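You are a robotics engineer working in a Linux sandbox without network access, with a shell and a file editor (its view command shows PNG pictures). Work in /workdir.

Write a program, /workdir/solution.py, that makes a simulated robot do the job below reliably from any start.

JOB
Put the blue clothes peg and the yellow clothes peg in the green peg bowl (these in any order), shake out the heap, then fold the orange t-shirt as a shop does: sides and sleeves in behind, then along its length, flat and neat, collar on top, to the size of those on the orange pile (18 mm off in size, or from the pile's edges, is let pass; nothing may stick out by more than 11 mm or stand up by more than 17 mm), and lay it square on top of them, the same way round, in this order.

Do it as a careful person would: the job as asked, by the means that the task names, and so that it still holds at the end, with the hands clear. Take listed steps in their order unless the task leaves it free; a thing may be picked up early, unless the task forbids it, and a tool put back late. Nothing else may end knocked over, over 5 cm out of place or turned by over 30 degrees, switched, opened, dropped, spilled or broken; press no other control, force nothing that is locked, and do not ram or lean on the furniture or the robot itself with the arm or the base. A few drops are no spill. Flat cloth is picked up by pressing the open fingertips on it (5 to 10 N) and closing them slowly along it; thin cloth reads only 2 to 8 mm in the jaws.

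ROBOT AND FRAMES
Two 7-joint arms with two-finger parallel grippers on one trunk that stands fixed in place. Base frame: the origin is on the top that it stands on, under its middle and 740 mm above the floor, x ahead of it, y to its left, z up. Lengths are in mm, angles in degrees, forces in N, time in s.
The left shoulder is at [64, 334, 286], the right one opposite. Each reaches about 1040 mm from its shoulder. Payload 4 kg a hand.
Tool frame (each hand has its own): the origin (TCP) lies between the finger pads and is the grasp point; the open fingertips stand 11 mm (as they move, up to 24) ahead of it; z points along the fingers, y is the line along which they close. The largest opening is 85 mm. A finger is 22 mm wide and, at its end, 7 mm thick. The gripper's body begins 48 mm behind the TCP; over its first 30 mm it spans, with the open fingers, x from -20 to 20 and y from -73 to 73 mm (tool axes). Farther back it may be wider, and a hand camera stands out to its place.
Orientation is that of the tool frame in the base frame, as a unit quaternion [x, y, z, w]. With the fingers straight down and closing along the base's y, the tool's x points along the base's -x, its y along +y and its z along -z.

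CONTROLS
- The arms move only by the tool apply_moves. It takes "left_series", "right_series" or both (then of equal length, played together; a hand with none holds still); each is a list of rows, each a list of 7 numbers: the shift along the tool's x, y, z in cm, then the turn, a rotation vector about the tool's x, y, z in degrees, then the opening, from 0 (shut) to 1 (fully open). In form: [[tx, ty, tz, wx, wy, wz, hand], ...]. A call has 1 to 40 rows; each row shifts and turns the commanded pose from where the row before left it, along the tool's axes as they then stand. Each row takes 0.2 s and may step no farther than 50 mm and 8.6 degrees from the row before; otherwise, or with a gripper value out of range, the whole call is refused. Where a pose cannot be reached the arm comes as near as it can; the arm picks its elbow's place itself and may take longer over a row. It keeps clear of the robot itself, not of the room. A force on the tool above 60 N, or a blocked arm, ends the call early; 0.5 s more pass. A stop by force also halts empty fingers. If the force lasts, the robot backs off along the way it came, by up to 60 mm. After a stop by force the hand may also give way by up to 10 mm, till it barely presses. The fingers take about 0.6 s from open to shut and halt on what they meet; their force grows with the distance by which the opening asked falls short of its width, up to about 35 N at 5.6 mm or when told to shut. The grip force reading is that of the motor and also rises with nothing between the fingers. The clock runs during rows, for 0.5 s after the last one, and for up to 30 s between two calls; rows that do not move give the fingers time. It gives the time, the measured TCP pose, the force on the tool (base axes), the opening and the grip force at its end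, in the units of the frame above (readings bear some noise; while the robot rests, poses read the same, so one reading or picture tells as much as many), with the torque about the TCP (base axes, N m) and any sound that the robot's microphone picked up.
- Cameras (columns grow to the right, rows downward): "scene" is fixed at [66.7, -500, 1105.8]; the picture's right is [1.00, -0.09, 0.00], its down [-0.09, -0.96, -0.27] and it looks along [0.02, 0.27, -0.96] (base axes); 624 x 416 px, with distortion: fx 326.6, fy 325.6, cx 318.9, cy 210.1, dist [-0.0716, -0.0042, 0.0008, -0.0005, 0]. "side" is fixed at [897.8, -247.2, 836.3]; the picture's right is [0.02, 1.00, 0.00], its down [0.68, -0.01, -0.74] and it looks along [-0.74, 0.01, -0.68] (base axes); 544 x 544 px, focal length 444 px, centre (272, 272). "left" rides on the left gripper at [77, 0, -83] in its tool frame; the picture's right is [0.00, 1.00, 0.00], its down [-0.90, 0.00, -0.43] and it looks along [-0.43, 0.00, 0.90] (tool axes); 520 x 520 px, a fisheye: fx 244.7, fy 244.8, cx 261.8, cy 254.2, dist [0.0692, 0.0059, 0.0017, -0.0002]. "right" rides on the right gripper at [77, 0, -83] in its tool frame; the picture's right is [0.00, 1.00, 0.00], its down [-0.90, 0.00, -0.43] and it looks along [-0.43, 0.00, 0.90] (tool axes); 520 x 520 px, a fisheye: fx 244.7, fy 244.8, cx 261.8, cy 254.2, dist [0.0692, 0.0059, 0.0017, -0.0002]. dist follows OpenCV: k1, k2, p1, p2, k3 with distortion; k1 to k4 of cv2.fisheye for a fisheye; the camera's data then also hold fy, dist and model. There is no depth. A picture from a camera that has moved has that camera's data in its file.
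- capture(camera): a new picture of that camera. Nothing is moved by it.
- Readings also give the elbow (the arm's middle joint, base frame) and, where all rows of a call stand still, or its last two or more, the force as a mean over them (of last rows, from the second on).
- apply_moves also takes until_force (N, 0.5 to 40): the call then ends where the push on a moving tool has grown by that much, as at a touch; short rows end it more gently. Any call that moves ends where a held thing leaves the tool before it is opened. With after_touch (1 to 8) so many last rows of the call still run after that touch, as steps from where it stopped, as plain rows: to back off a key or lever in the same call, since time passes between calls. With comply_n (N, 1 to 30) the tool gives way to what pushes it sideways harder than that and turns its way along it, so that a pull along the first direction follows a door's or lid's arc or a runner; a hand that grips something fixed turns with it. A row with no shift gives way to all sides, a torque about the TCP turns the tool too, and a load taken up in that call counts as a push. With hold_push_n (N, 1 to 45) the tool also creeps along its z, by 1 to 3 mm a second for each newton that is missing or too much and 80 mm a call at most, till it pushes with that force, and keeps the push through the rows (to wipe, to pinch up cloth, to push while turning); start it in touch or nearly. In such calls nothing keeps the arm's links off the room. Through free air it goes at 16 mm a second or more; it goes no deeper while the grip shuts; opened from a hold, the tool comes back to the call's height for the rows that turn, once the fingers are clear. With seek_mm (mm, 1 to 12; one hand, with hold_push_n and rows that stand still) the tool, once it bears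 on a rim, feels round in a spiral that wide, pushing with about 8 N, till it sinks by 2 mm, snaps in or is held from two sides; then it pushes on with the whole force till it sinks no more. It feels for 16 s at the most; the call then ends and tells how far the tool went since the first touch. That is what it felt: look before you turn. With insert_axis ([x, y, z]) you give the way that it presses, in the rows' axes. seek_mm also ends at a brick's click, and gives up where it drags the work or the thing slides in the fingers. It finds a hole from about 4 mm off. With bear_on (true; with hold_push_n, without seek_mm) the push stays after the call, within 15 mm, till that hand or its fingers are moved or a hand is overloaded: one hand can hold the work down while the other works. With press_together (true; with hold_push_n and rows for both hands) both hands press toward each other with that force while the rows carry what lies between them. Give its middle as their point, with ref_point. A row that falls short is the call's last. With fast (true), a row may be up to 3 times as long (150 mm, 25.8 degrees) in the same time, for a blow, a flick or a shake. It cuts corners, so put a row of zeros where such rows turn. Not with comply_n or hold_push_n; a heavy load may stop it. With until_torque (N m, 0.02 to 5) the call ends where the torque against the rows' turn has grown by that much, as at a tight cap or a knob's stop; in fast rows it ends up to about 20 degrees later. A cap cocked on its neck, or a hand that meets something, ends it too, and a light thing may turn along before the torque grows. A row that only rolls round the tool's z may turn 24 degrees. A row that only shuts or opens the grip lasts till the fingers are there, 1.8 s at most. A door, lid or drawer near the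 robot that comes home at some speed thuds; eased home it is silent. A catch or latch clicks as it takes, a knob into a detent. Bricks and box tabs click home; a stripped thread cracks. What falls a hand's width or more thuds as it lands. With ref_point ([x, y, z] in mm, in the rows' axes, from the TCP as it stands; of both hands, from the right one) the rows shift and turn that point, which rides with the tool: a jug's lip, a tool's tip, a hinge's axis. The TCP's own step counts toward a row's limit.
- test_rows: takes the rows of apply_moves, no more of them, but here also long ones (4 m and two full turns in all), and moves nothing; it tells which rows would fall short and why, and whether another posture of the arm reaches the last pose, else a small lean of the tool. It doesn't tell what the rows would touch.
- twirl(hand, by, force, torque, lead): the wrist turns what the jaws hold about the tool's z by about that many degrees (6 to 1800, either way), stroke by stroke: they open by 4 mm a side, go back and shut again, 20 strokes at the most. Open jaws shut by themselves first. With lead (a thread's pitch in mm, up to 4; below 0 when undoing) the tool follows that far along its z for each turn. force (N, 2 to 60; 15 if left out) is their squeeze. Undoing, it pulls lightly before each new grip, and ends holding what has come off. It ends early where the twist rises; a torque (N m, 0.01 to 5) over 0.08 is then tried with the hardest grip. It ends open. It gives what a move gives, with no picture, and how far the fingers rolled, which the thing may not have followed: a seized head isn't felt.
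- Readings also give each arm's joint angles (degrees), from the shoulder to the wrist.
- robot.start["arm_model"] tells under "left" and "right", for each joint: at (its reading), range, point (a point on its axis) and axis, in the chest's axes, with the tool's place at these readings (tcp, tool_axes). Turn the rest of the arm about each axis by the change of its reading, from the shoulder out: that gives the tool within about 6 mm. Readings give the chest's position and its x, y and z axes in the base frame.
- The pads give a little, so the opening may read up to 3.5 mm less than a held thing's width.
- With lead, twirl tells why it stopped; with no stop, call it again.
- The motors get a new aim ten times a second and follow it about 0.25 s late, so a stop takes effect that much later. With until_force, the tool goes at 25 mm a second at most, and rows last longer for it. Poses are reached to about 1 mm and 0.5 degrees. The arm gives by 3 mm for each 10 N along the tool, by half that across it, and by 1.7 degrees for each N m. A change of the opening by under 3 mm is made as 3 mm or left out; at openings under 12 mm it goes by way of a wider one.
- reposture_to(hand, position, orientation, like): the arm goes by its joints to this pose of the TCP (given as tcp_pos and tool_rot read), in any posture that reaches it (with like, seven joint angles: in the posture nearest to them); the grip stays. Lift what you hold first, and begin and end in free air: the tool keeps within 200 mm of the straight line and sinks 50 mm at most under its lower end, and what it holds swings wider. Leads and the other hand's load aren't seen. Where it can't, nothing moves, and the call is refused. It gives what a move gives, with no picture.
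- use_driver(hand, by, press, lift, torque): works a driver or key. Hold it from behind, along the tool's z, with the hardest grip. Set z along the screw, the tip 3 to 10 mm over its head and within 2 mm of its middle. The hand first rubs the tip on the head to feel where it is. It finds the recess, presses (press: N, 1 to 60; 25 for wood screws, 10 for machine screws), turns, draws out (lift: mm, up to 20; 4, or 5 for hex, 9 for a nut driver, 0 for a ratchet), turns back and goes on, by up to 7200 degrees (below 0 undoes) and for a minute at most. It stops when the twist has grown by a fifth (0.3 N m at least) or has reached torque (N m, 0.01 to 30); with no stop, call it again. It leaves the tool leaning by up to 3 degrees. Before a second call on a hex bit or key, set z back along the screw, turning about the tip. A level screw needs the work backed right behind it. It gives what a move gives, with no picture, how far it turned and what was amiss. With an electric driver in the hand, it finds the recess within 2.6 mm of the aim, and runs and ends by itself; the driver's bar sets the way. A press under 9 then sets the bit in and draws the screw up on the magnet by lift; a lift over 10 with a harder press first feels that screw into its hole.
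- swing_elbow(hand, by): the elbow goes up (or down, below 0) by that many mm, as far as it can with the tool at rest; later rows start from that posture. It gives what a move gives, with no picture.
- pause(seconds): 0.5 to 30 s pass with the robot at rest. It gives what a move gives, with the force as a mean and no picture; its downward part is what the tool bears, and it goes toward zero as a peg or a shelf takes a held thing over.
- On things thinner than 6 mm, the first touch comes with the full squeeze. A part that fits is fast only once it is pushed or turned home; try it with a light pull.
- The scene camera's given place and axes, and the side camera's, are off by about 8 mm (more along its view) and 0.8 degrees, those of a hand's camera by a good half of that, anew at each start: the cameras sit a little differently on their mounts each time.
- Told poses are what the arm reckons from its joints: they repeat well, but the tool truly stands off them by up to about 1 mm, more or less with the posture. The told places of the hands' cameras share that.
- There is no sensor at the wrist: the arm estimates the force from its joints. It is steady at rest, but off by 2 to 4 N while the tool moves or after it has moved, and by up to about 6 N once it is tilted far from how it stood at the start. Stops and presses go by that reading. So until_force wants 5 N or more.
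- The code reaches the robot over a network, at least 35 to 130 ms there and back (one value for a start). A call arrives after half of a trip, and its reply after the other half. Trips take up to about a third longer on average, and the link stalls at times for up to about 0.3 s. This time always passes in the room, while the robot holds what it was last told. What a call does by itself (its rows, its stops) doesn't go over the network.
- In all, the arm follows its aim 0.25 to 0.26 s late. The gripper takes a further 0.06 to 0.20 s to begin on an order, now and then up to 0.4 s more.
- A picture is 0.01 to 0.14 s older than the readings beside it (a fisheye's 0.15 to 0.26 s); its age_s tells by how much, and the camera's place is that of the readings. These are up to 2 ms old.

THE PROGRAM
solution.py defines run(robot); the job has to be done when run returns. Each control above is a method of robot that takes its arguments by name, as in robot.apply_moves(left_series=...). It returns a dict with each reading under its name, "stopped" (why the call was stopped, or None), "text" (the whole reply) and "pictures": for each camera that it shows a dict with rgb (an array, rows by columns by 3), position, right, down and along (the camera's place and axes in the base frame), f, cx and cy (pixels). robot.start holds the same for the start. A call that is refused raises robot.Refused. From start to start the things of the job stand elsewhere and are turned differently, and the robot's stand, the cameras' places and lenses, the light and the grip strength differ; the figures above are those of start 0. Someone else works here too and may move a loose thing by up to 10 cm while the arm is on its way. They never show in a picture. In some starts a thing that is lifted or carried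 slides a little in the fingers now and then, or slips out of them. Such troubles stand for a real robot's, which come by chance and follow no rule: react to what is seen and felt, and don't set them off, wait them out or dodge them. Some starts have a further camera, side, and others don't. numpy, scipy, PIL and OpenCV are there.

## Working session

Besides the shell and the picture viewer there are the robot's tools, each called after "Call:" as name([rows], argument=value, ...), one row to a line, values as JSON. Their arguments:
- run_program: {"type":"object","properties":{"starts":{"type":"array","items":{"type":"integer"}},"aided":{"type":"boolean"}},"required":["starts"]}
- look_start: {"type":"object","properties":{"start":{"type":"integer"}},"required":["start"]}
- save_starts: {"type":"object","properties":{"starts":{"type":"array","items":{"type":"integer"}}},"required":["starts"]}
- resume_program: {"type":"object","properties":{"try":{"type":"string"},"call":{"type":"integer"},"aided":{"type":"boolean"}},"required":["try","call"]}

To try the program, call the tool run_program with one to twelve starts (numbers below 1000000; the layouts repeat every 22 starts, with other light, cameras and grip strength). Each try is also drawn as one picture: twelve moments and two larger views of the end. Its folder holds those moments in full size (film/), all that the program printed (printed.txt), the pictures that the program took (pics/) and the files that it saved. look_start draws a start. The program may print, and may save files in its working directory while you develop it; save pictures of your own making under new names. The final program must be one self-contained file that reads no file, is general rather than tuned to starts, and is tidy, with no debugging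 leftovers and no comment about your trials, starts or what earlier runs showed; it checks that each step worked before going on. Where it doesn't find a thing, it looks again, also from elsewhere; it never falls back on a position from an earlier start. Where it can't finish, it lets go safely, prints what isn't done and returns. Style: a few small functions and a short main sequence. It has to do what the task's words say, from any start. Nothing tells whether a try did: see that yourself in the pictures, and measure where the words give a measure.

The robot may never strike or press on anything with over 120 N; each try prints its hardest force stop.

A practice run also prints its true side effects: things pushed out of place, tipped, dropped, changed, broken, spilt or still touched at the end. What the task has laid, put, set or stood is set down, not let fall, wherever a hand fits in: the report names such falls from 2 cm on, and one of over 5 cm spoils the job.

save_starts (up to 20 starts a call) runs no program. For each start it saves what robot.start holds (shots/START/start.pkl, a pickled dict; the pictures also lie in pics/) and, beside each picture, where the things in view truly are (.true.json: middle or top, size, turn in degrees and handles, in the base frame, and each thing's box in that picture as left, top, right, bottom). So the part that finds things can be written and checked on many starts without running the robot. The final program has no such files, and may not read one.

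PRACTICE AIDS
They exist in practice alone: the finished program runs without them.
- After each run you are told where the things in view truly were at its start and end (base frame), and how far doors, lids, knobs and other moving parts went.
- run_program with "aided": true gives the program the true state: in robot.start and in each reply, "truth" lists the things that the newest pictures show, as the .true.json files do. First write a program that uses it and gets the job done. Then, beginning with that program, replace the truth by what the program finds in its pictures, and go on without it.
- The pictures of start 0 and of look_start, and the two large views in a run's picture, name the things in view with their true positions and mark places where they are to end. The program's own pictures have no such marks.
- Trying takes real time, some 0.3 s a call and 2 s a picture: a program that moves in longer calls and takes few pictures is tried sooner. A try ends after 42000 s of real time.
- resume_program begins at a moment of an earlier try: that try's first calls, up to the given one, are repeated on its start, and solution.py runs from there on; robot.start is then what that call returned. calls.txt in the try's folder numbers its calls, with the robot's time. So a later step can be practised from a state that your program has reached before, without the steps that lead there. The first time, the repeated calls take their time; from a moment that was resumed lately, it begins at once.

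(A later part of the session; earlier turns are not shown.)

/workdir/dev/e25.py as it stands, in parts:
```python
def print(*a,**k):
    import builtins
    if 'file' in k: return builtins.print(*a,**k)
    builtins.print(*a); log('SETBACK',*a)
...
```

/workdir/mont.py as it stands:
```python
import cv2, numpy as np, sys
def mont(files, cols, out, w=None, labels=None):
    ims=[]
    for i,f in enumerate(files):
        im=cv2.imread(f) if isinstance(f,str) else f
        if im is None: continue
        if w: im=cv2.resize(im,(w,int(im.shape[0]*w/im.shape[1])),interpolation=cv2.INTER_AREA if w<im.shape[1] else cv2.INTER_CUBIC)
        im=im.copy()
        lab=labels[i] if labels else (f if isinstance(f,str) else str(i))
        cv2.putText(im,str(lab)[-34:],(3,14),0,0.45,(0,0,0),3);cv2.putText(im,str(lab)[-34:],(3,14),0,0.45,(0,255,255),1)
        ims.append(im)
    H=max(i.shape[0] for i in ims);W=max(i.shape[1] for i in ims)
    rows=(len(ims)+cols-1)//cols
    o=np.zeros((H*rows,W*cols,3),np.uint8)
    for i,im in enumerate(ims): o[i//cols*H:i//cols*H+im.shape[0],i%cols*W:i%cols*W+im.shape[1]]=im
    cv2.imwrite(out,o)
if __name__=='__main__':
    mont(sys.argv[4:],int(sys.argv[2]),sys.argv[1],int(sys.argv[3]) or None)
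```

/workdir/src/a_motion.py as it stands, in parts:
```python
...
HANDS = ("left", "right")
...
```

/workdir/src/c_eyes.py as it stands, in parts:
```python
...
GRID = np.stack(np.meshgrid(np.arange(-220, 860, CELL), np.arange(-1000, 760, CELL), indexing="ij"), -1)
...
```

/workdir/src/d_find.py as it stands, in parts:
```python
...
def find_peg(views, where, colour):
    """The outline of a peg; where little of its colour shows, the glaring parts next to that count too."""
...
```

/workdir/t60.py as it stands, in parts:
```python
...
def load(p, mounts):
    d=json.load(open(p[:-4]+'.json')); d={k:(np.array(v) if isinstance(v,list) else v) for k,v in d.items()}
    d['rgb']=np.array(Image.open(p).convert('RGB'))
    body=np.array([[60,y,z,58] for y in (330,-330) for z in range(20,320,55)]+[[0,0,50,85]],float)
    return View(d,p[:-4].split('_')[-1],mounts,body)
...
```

View /workdir/e090a.png

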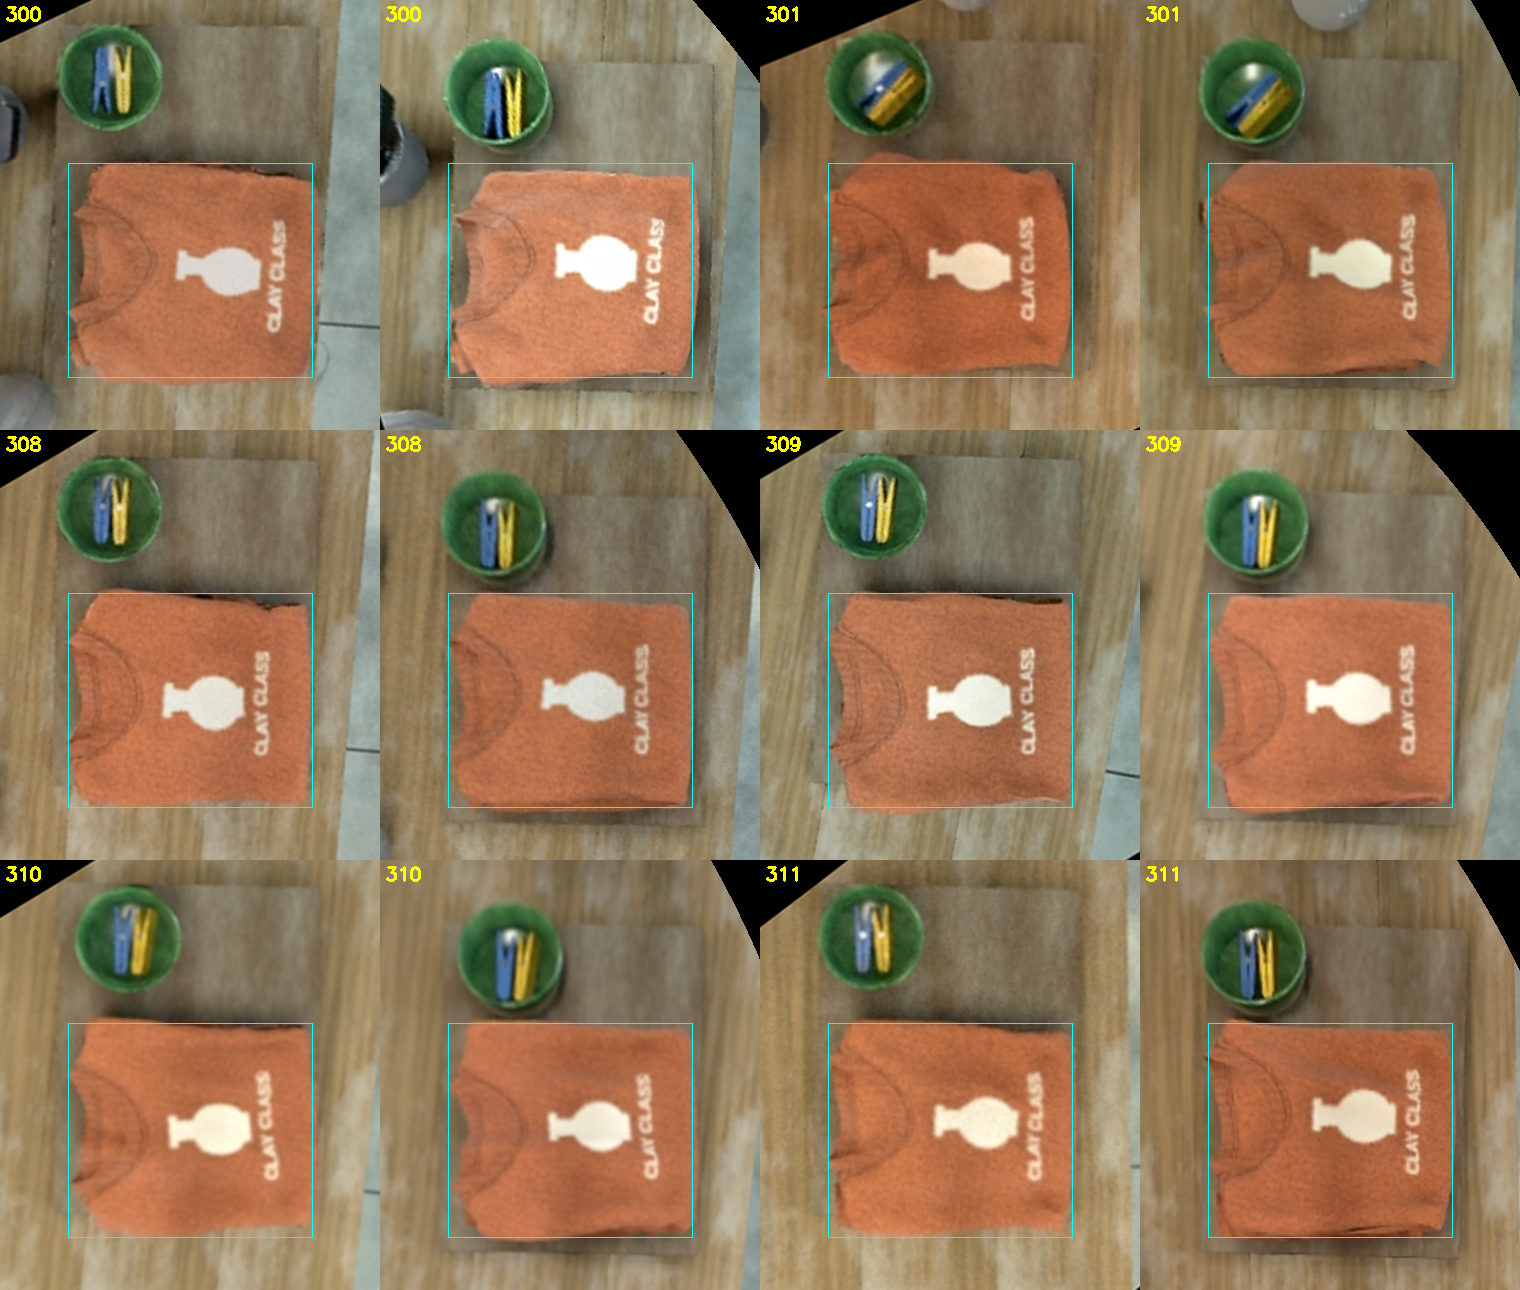

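View /workdir/e090b.png

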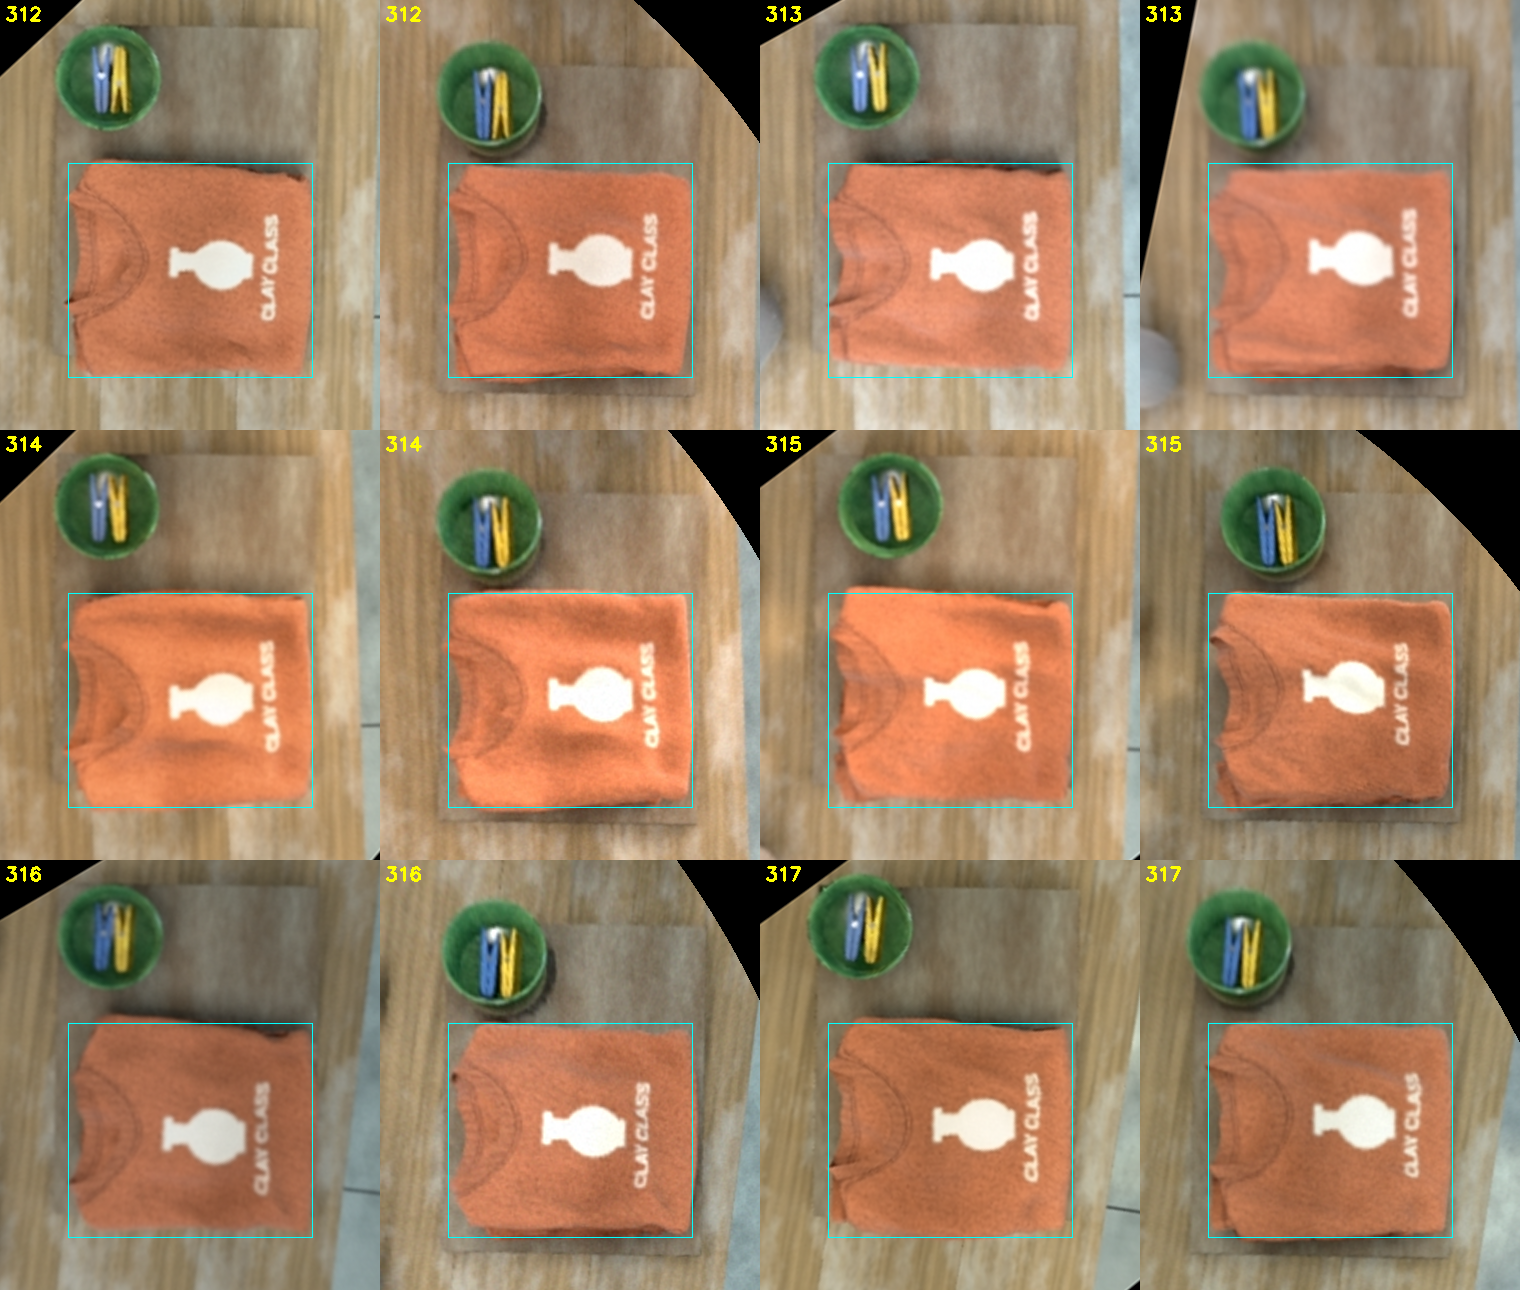

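```bash
cd /workdir && for r in 089_start303 090_start310 090_start314; do echo $r; ls runs/$r/pics | grep png | sort -n | sed -n 11,30p | tr '\n' ' '; echo; sed -n 34,62p runs/$r/calls.txt | tr '\n' ';'; echo; done
```

```text
089_start303
024_right.png 033_right.png 041_right.png 044_right.png 059_left.png 060_right.png 061_scene.png 067_left.png 068_right.png 069_scene.png 075_right.png 084_right.png 091_right.png 096_left.png 097_right.png 098_scene.png 110_left.png 111_right.png 112_scene.png 122_left.png 
34 65.0 s pause;35 65.1 s capture;36 66.7 s apply_moves;37 69.7 s apply_moves;38 72.8 s apply_moves;39 75.1 s apply_moves;40 76.9 s apply_moves;41 79.5 s apply_moves;42 84.8 s reposture_to;43 86.4 s apply_moves;44 88.1 s apply_moves;45 89.2 s pause;46 89.3 s capture;47 89.5 s capture;48 89.6 s capture;49 94.0 s reposture_to;50 94.8 s apply_moves;51 96.9 s apply_moves;52 98.0 s pause;53 98.1 s capture;54 98.2 s capture;55 98.4 s capture;56 104.2 s reposture_to;57 105.0 s apply_moves;58 108.3 s apply_moves;59 109.4 s pause;60 109.5 s capture;61 111.1 s apply_moves;62 113.8 s apply_moves;
090_start310
022_right.png 031_right.png 039_right.png 042_right.png 057_left.png 058_right.png 059_scene.png 065_left.png 066_right.png 067_scene.png 072_right.png 081_right.png 089_right.png 094_left.png 095_right.png 096_scene.png 109_left.png 110_right.png 111_scene.png 122_left.png 
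34 61.6 s capture;35 63.3 s apply_moves;36 66.1 s apply_moves;37 69.1 s apply_moves;38 71.5 s apply_moves;39 74.0 s apply_moves;40 75.8 s apply_moves;41 81.1 s reposture_to;42 82.0 s apply_moves;43 84.4 s apply_moves;44 85.5 s pause;45 85.5 s capture;46 85.7 s capture;47 85.9 s capture;48 90.2 s reposture_to;49 91.0 s apply_moves;50 92.4 s apply_moves;51 93.5 s pause;52 93.6 s capture;53 93.7 s capture;54 93.9 s capture;55 99.6 s apply_moves;56 103.2 s apply_moves;57 104.3 s pause;58 104.3 s capture;59 106.0 s apply_moves;60 108.8 s apply_moves;61 111.0 s apply_moves;62 113.3 s apply_moves;
090_start314
020_right.png 031_right.png 039_right.png 042_right.png 057_left.png 058_right.png 059_scene.png 065_left.png 066_right.png 067_scene.png 072_right.png 081_right.png 088_right.png 093_left.png 094_right.png 095_scene.png 108_left.png 109_right.png 110_scene.png 121_left.png 
34 62.1 s capture;35 63.7 s apply_moves;36 66.6 s apply_moves;37 69.1 s apply_moves;38 70.7 s apply_moves;39 73.2 s apply_moves;40 75.3 s apply_moves;41 80.8 s reposture_to;42 81.5 s apply_moves;43 83.2 s apply_moves;44 84.3 s pause;45 84.4 s capture;46 84.5 s capture;47 84.6 s capture;48 89.0 s reposture_to;49 89.8 s apply_moves;50 91.9 s apply_moves;51 93.0 s pause;52 93.0 s capture;53 93.1 s capture;54 93.3 s capture;55 98.9 s apply_moves;56 102.2 s apply_moves;57 103.3 s pause;58 103.3 s capture;59 105.0 s apply_moves;60 107.7 s apply_moves;61 109.9 s apply_moves;62 111.4 s apply_moves;
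```

```bash
cd /workdir && A=runs/089_start303/pics B=runs/090_start310/pics C=runs/090_start314/pics && python3 mont.py peg.png 3 440 $A/044_right.png $B/042_right.png $C/042_right.png $A/075_right.png $B/072_right.png $C/072_right.png && cat > t61.py <<'EOF'
import sys; P=sys.argv[1:]
exec(open('/workdir/t60.py').read().split('tiles=[]')[0])
m={c:np.zeros(6) for c in HANDS}
for p in P:
    b=find_peg([load(p,m)],GRID[...,0]>10,'yellow'); print(p,b.middle.round(),round(b.axis),b.size.round())
EOF
./py t61.py $A/044_right.png $A/075_right.png $B/042_right.png $B/072_right.png $C/042_right.png $C/072_right.png
```

```text
runs/089_start303/pics/044_right.png [461. 118.  20.] 107 [70. 20.]
runs/089_start303/pics/075_right.png [410. 111.  20.] 101 [70. 19.]
runs/090_start310/pics/042_right.png [426.  19.  20.] 107 [71. 20.]
runs/090_start310/pics/072_right.png [352.   1.  20.] 101 [70. 20.]
runs/090_start314/pics/042_right.png [481.  58.  20.] 99 [72. 20.]
runs/090_start314/pics/072_right.png [426.  26.  20.] 102 [71. 20.]
```

View /workdir/peg.png

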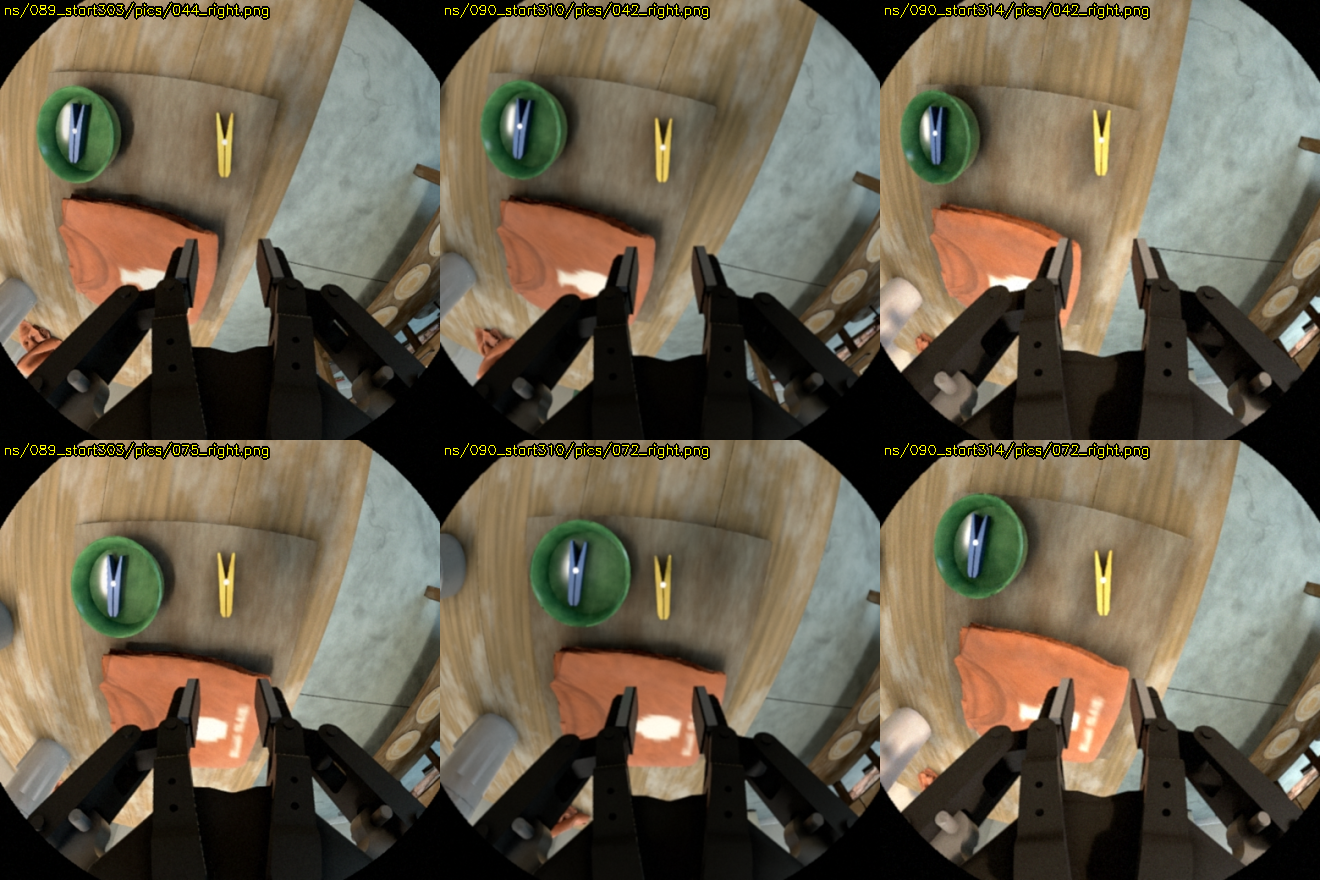

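Call:
run_program(starts=[318,319,320,321,322,323], aided=false)

```text
start 318: the program ran to its end; ended at 852 s after 469 calls; force stops 0; side effects: none; picture: runs/091_start318/film.png
truly, at the start (base frame, mm): blue clothes peg middle [387.0, -2.0, 20.0], turned 80.0 degrees; green peg bowl middle [267.0, -6.0, 32.0], turned 92.0 degrees; yellow clothes peg middle [447.0, 35.0, 20.0], turned 60.0 degrees; orange t-shirt middle [100.0, -706.0, 35.0], its own corners (two of the hem, then the upper outer ends) [[174.0, -735.0, 2.0], [95.0, -730.0, 2.0], [113.0, -606.0, 1.0], [136.0, -793.0, 3.0]], the middle of its top edge [26.0, -629.0, 2.0], 18% lying open; folded orange t-shirt middle [360.0, -195.0, 43.0], turned 93.0 degrees; shirt board middle [352.0, -128.0, 6.0], turned 92.0 degrees; folded orange t-shirt middle [354.0, -201.0, 22.0], turned 91.0 degrees
truly, at the end (base frame, mm): blue clothes peg middle [252.0, -6.0, 28.0], turned 90.0 degrees; green peg bowl middle [263.0, -6.0, 32.0], turned 93.0 degrees; yellow clothes peg middle [276.0, -6.0, 28.0], turned -89.0 degrees; orange t-shirt middle [363.0, -199.0, 65.0], its own corners (two of the hem, then the upper outer ends) [[248.0, -257.0, 63.0], [236.0, -147.0, 62.0], [331.0, -223.0, 67.0], [307.0, -247.0, 62.0]], the middle of its top edge [244.0, -192.0, 60.0], 28% lying open; folded orange t-shirt middle [358.0, -195.0, 43.0], turned 93.0 degrees; folded orange t-shirt middle [353.0, -202.0, 22.0], turned 90.0 degrees; shirt board middle [351.0, -128.0, 6.0], turned 92.0 degrees
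Folding anew: the front of the shirt lies askew or in a pleat

start 319: the program ran to its end; ended at 885 s after 463 calls; force stops 0; side effects: none; picture: runs/091_start319/film.png
truly, at the start (base frame, mm): blue clothes peg middle [329.0, -53.0, 20.0], turned 77.0 degrees; green peg bowl middle [209.0, -52.0, 32.0], turned 89.0 degrees; yellow clothes peg middle [389.0, -54.0, 20.0], turned 101.0 degrees; orange t-shirt middle [15.0, -792.0, 35.0], its own corners (two of the hem, then the upper outer ends) [[94.0, -803.0, 2.0], [16.0, -816.0, 2.0], [5.0, -692.0, 1.0], [70.0, -869.0, 3.0]], the middle of its top edge [-74.0, -734.0, 2.0], 18% lying open; folded orange t-shirt middle [292.0, -245.0, 43.0], turned 91.0 degrees; folded orange t-shirt middle [286.0, -251.0, 22.0], turned 88.0 degrees; shirt board middle [287.0, -178.0, 6.0], turned 89.0 degrees
truly, at the end (base frame, mm): blue clothes peg middle [194.0, -50.0, 28.0], turned 89.0 degrees; green peg bowl middle [205.0, -51.0, 32.0], turned 90.0 degrees; yellow clothes peg middle [216.0, -50.0, 27.0], turned 92.0 degrees; orange t-shirt middle [296.0, -245.0, 67.0], its own corners (two of the hem, then the upper outer ends) [[173.0, -300.0, 65.0], [171.0, -180.0, 62.0], [245.0, -288.0, 72.0], [239.0, -269.0, 59.0]], the middle of its top edge [176.0, -232.0, 65.0], 28% lying open; folded orange t-shirt middle [292.0, -245.0, 43.0], turned 90.0 degrees; folded orange t-shirt middle [286.0, -251.0, 22.0], turned 88.0 degrees; shirt board middle [287.0, -177.0, 6.0], turned 89.0 degrees
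Taking the shirt anew: the shirt is not in the jaws
Taking the shirt anew: stopped in row 9 (right hand): the held thing left the tool; the commanded pose is now the measured one

start 320: the program ran to its end; ended at 483 s after 276 calls; force stops 0; side effects: none; picture: runs/091_start320/film.png
truly, at the start (base frame, mm): blue clothes peg middle [355.0, 122.0, 20.0], turned -61.0 degrees; green peg bowl middle [251.0, 82.0, 32.0], turned 100.0 degrees; yellow clothes peg middle [429.0, 114.0, 20.0], turned 112.0 degrees; orange t-shirt middle [205.0, -622.0, 35.0], its own corners (two of the hem, then the upper outer ends) [[284.0, -610.0, 2.0], [213.0, -645.0, 2.0], [167.0, -529.0, 1.0], [279.0, -680.0, 3.0]], the middle of its top edge [103.0, -592.0, 2.0], 18% lying open; folded orange t-shirt middle [370.0, -92.0, 43.0], turned 102.0 degrees; folded orange t-shirt middle [366.0, -99.0, 22.0], turned 99.0 degrees; shirt board middle [353.0, -27.0, 6.0], turned 100.0 degrees
truly, at the end (base frame, mm): blue clothes peg middle [243.0, 81.0, 28.0], turned -91.0 degrees; green peg bowl middle [256.0, 82.0, 32.0], turned 101.0 degrees; yellow clothes peg middle [265.0, 82.0, 27.0], turned 92.0 degrees; orange t-shirt middle [384.0, -90.0, 66.0], its own corners (two of the hem, then the upper outer ends) [[274.0, -181.0, 64.0], [256.0, -66.0, 68.0], [354.0, -133.0, 69.0], [359.0, -145.0, 72.0]], the middle of its top edge [264.0, -93.0, 66.0], 28% lying open; folded orange t-shirt middle [377.0, -90.0, 43.0], turned 102.0 degrees; shirt board middle [359.0, -26.0, 6.0], turned 101.0 degrees; folded orange t-shirt middle [372.0, -98.0, 22.0], turned 99.0 degrees

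start 321: the program ran to its end; ended at 549 s after 308 calls; force stops 0; side effects: none; picture: runs/091_start321/film.png
truly, at the start (base frame, mm): blue clothes peg middle [376.0, 78.0, 20.0], turned 85.0 degrees; green peg bowl middle [278.0, 80.0, 32.0], turned 108.0 degrees; yellow clothes peg middle [436.0, 85.0, 20.0], turned 109.0 degrees; orange t-shirt middle [87.0, -670.0, 35.0], its own corners (two of the hem, then the upper outer ends) [[162.0, -698.0, 2.0], [83.0, -694.0, 2.0], [99.0, -570.0, 1.0], [123.0, -757.0, 3.0]], the middle of its top edge [13.0, -594.0, 2.0], 18% lying open; folded orange t-shirt middle [364.0, -116.0, 43.0], turned 98.0 degrees; folded orange t-shirt middle [359.0, -123.0, 22.0], turned 95.0 degrees; shirt board middle [351.0, -50.0, 6.0], turned 97.0 degrees
truly, at the end (base frame, mm): blue clothes peg middle [270.0, 89.0, 28.0], turned 93.0 degrees; green peg bowl middle [281.0, 89.0, 32.0], turned 107.0 degrees; yellow clothes peg middle [294.0, 91.0, 28.0], turned 95.0 degrees; orange t-shirt middle [374.0, -104.0, 66.0], its own corners (two of the hem, then the upper outer ends) [[258.0, -177.0, 63.0], [243.0, -65.0, 61.0], [351.0, -150.0, 73.0], [320.0, -120.0, 59.0]], the middle of its top edge [253.0, -110.0, 62.0], 28% lying open; folded orange t-shirt middle [368.0, -104.0, 43.0], turned 98.0 degrees; shirt board middle [354.0, -38.0, 6.0], turned 97.0 degrees; folded orange t-shirt middle [363.0, -111.0, 22.0], turned 95.0 degrees
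Taking the peg anew: the yellow peg is not in the jaws

start 322: the program ran to its end; ended at 1307 s after 728 calls; force stops 0; side effects: none; picture: runs/091_start322/film.png
truly, at the start (base frame, mm): blue clothes peg middle [244.0, 76.0, 20.0], turned -144.0 degrees; green peg bowl middle [142.0, 63.0, 32.0], turned 93.0 degrees; yellow clothes peg middle [322.0, 72.0, 20.0], turned 105.0 degrees; orange t-shirt middle [35.0, -627.0, 35.0], its own corners (two of the hem, then the upper outer ends) [[114.0, -616.0, 2.0], [44.0, -650.0, 1.0], [-2.0, -533.0, 1.0], [109.0, -686.0, 3.0]], the middle of its top edge [-67.0, -596.0, 2.0], 18% lying open; folded orange t-shirt middle [237.0, -124.0, 43.0], turned 94.0 degrees; folded orange t-shirt middle [232.0, -131.0, 22.0], turned 91.0 degrees; shirt board middle [228.0, -58.0, 6.0], turned 93.0 degrees
truly, at the end (base frame, mm): blue clothes peg middle [137.0, 64.0, 28.0], turned -87.0 degrees; green peg bowl middle [149.0, 64.0, 32.0], turned 91.0 degrees; yellow clothes peg middle [159.0, 65.0, 27.0], turned 94.0 degrees; orange t-shirt middle [256.0, -120.0, 66.0], its own corners (two of the hem, then the upper outer ends) [[134.0, -176.0, 65.0], [141.0, -97.0, 62.0], [210.0, -165.0, 77.0], [196.0, -128.0, 59.0]], the middle of its top edge [137.0, -113.0, 57.0], 27% lying open; folded orange t-shirt middle [247.0, -123.0, 43.0], turned 94.0 degrees; folded orange t-shirt middle [242.0, -130.0, 22.0], turned 91.0 degrees; shirt board middle [238.0, -56.0, 6.0], turned 93.0 degrees

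start 323: the program ran to its end; ended at 668 s after 373 calls; force stops 0; side effects: none; picture: runs/091_start323/film.png
truly, at the start (base frame, mm): blue clothes peg middle [198.0, 256.0, 20.0], turned 124.0 degrees; green peg bowl middle [115.0, 170.0, 32.0], turned 136.0 degrees; yellow clothes peg middle [240.0, 300.0, 20.0], turned 148.0 degrees; orange t-shirt middle [589.0, -372.0, 35.0], its own corners (two of the hem, then the upper outer ends) [[633.0, -306.0, 2.0], [611.0, -382.0, 2.0], [494.0, -336.0, 1.0], [681.0, -357.0, 3.0]], the middle of its top edge [497.0, -427.0, 2.0], 18% lying open; folded orange t-shirt middle [313.0, 98.0, 43.0], turned 137.0 degrees; folded orange t-shirt middle [313.0, 90.0, 22.0], turned 135.0 degrees; shirt board middle [261.0, 141.0, 6.0], turned 136.0 degrees
truly, at the end (base frame, mm): blue clothes peg middle [110.0, 170.0, 26.0], turned -93.0 degrees; green peg bowl middle [115.0, 170.0, 32.0], turned 136.0 degrees; yellow clothes peg middle [128.0, 168.0, 28.0], turned 91.0 degrees; orange t-shirt middle [315.0, 97.0, 64.0], its own corners (two of the hem, then the upper outer ends) [[278.0, -19.0, 66.0], [184.0, 40.0, 61.0], [293.0, 44.0, 67.0], [267.0, 61.0, 59.0]], the middle of its top edge [239.0, 13.0, 61.0], 28% lying open; folded orange t-shirt middle [313.0, 99.0, 43.0], turned 137.0 degrees; folded orange t-shirt middle [314.0, 90.0, 22.0], turned 135.0 degrees; shirt board middle [261.0, 141.0, 6.0], turned 136.0 degrees
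truly, parts that move: light switch rocker turns from -7 (shut) to 7 (open) degrees: 7 at the start, 7 to 7 on the way, 7 at the end
```

```bash
cd /workdir && cmp solution.py runs/091_start318/solution.py && cmp solution.py runs/089_start302/solution.py && echo same && ./py t60.py e091.png 318,358,-195,93 319,292,-245,90 320,377,-90,102 321,368,-104,98 322,247,-123,94 323,313,99,137; grep -n "open(\|truth\|imwrite\|np.save\|np.load" solution.py; for d in runs/089_* runs/090_* runs/091_*; do [ -s $d/printed.txt ] && { echo $d; cat $d/printed.txt; }; done
```

```text
same
318 size [238. 214.] extent [246. 222.] turn -0.0 edges [1. 3.] [0. 5.] out [6. 6.] z [76. 84.]
319 size [241. 214.] extent [248. 224.] turn -1.0 edges [2. 8.] [2. 2.] out [7. 6.] z [78. 89.]
320 size [239. 215.] extent [247. 227.] turn -0.6 edges [4. 6.] [-0.  6.] out [7. 6.] z [77. 83.]
321 size [240. 212.] extent [248. 220.] turn -0.0 edges [3. 1.] [1. 4.] out [6. 4.] z [77. 83.]
322 size [238. 210.] extent [246. 216.] turn -0.8 edges [5. 2.] [-3. -0.] out [7. 4.] z [78. 86.]
323 size [238. 213.] extent [252. 221.] turn 1.5 edges [1. 3.] [6. 4.] out [10.  6.] z [74. 80.]
runs/089_start303
Taking the peg anew: the yellow peg is not in the jaws
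runs/089_start305
Taking the shirt anew: a place is out of reach
runs/090_start308
Folding anew: the sides have not folded in evenly
Folding anew: the sides have not folded in evenly
runs/090_start309
Folding anew: a side has not folded in neatly
runs/090_start310
Taking the peg anew: the yellow peg is not in the jaws
Folding anew: the shirt does not lie neatly on the pile
runs/090_start314
Taking the peg anew: the yellow peg is not in the jaws
runs/091_start318
Folding anew: the front of the shirt lies askew or in a pleat
runs/091_start319
Taking the shirt anew: the shirt is not in the jaws
Taking the shirt anew: stopped in row 9 (right hand): the held thing left the tool; the commanded pose is now the measured one
runs/091_start321
Taking the peg anew: the yellow peg is not in the jaws
```

View /workdir/e091.png

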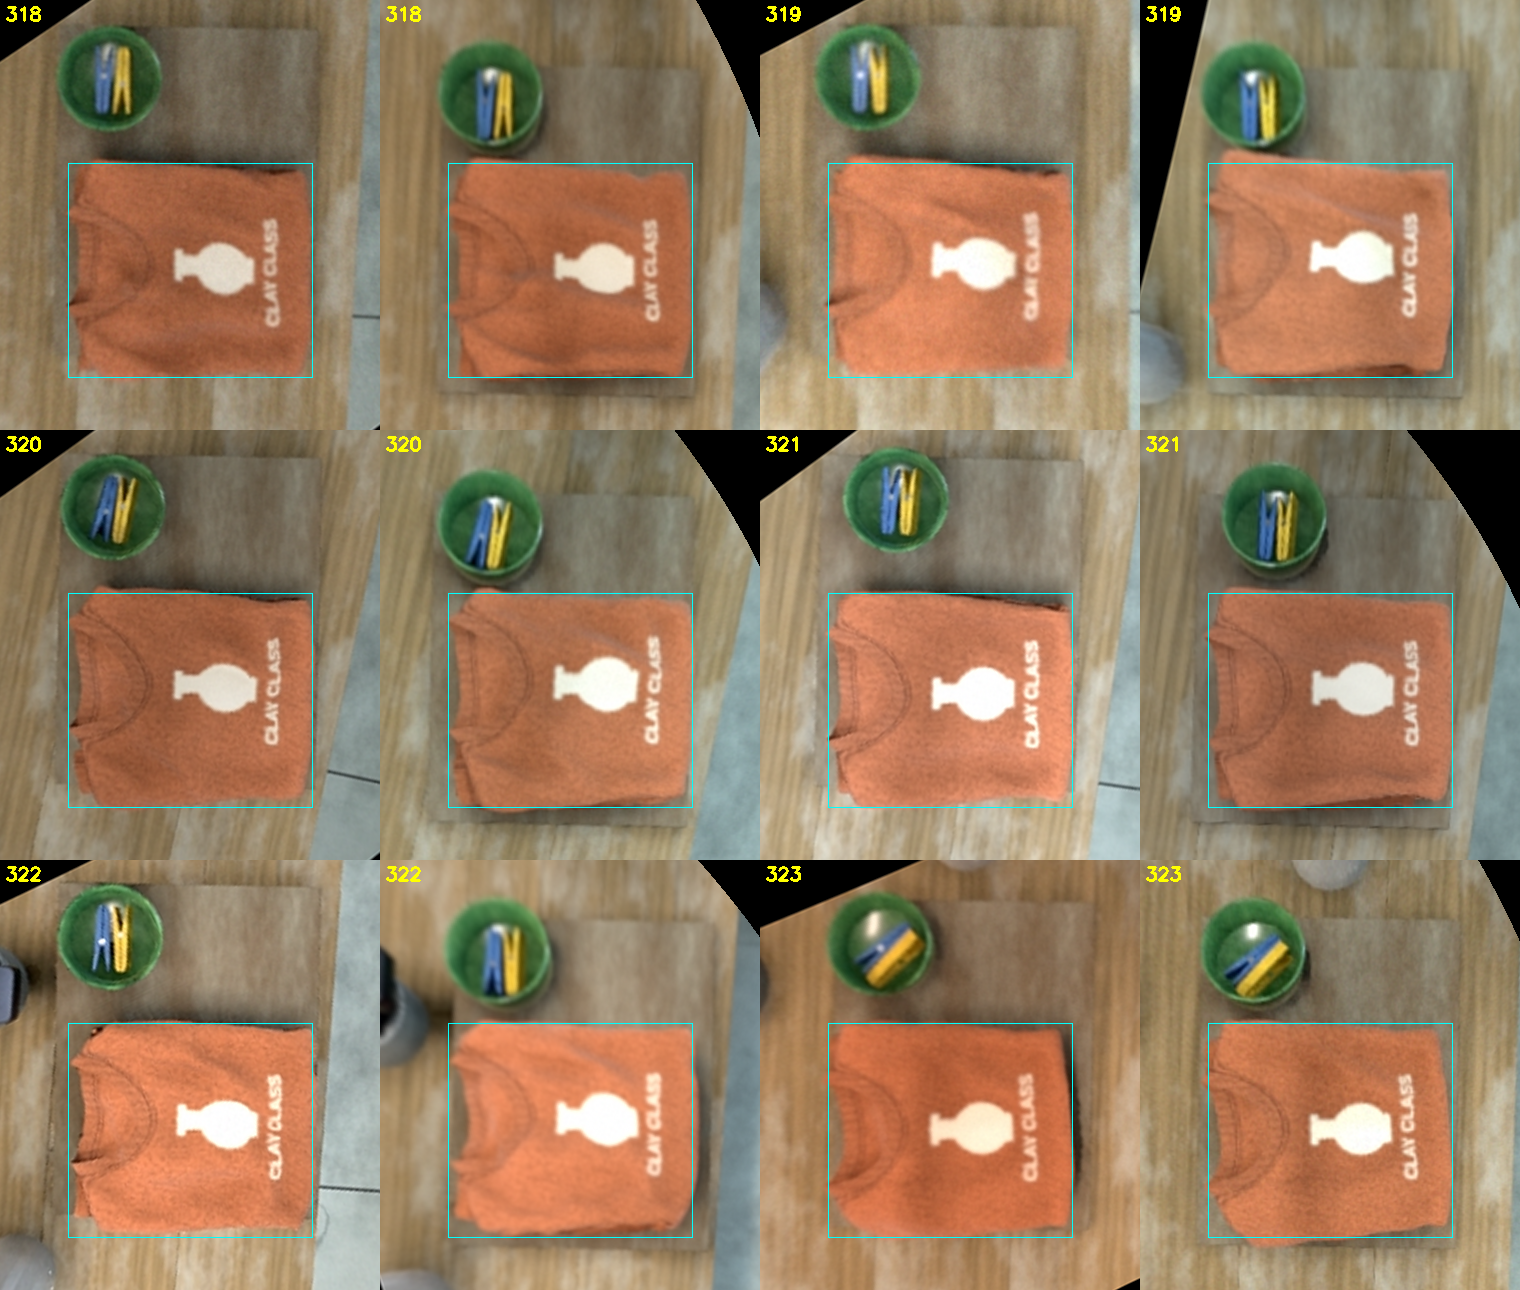

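View /workdir/runs/091_start319/film.png

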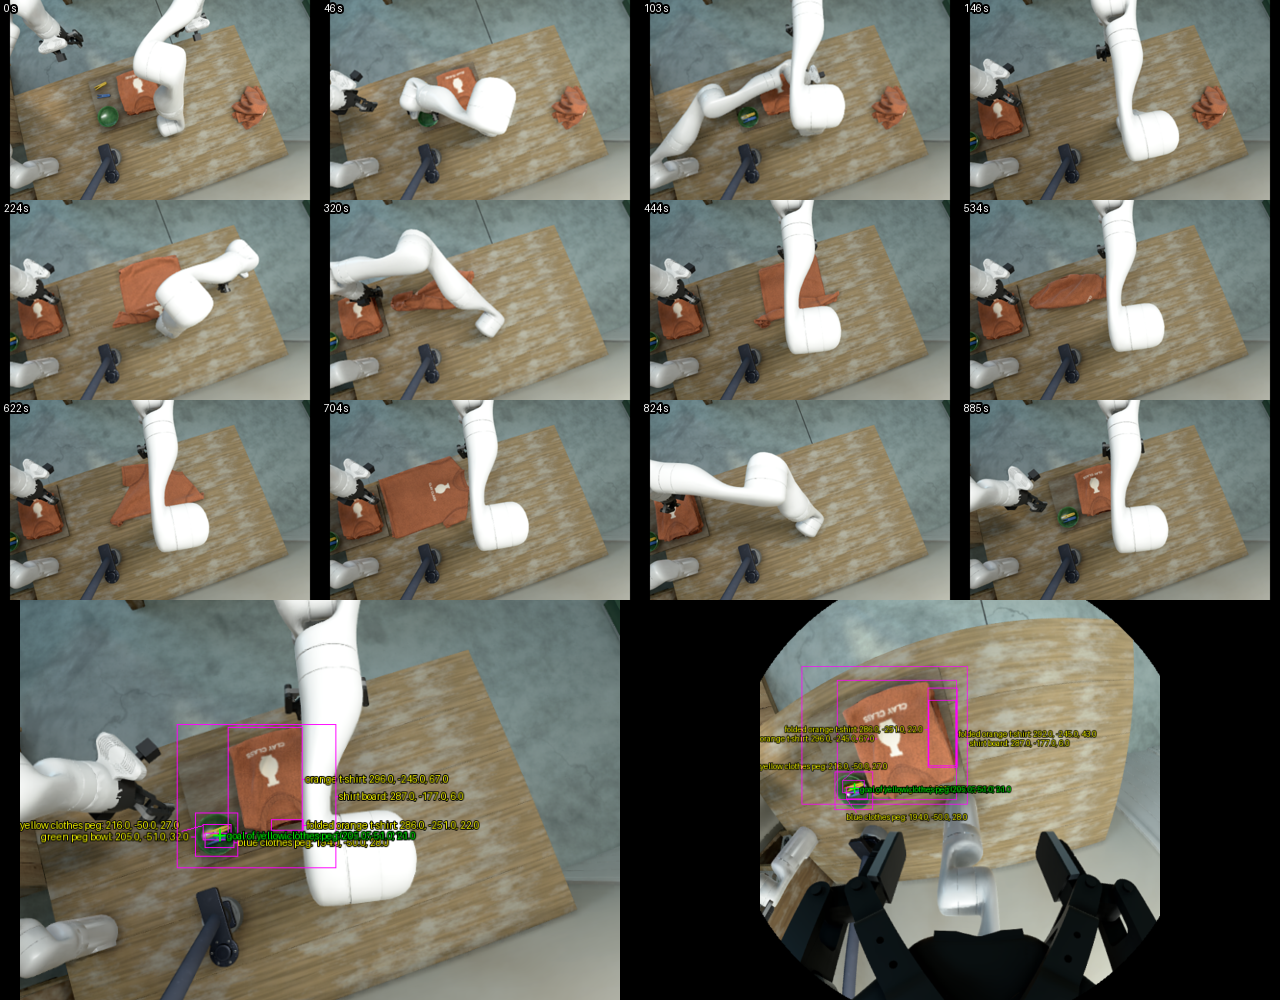

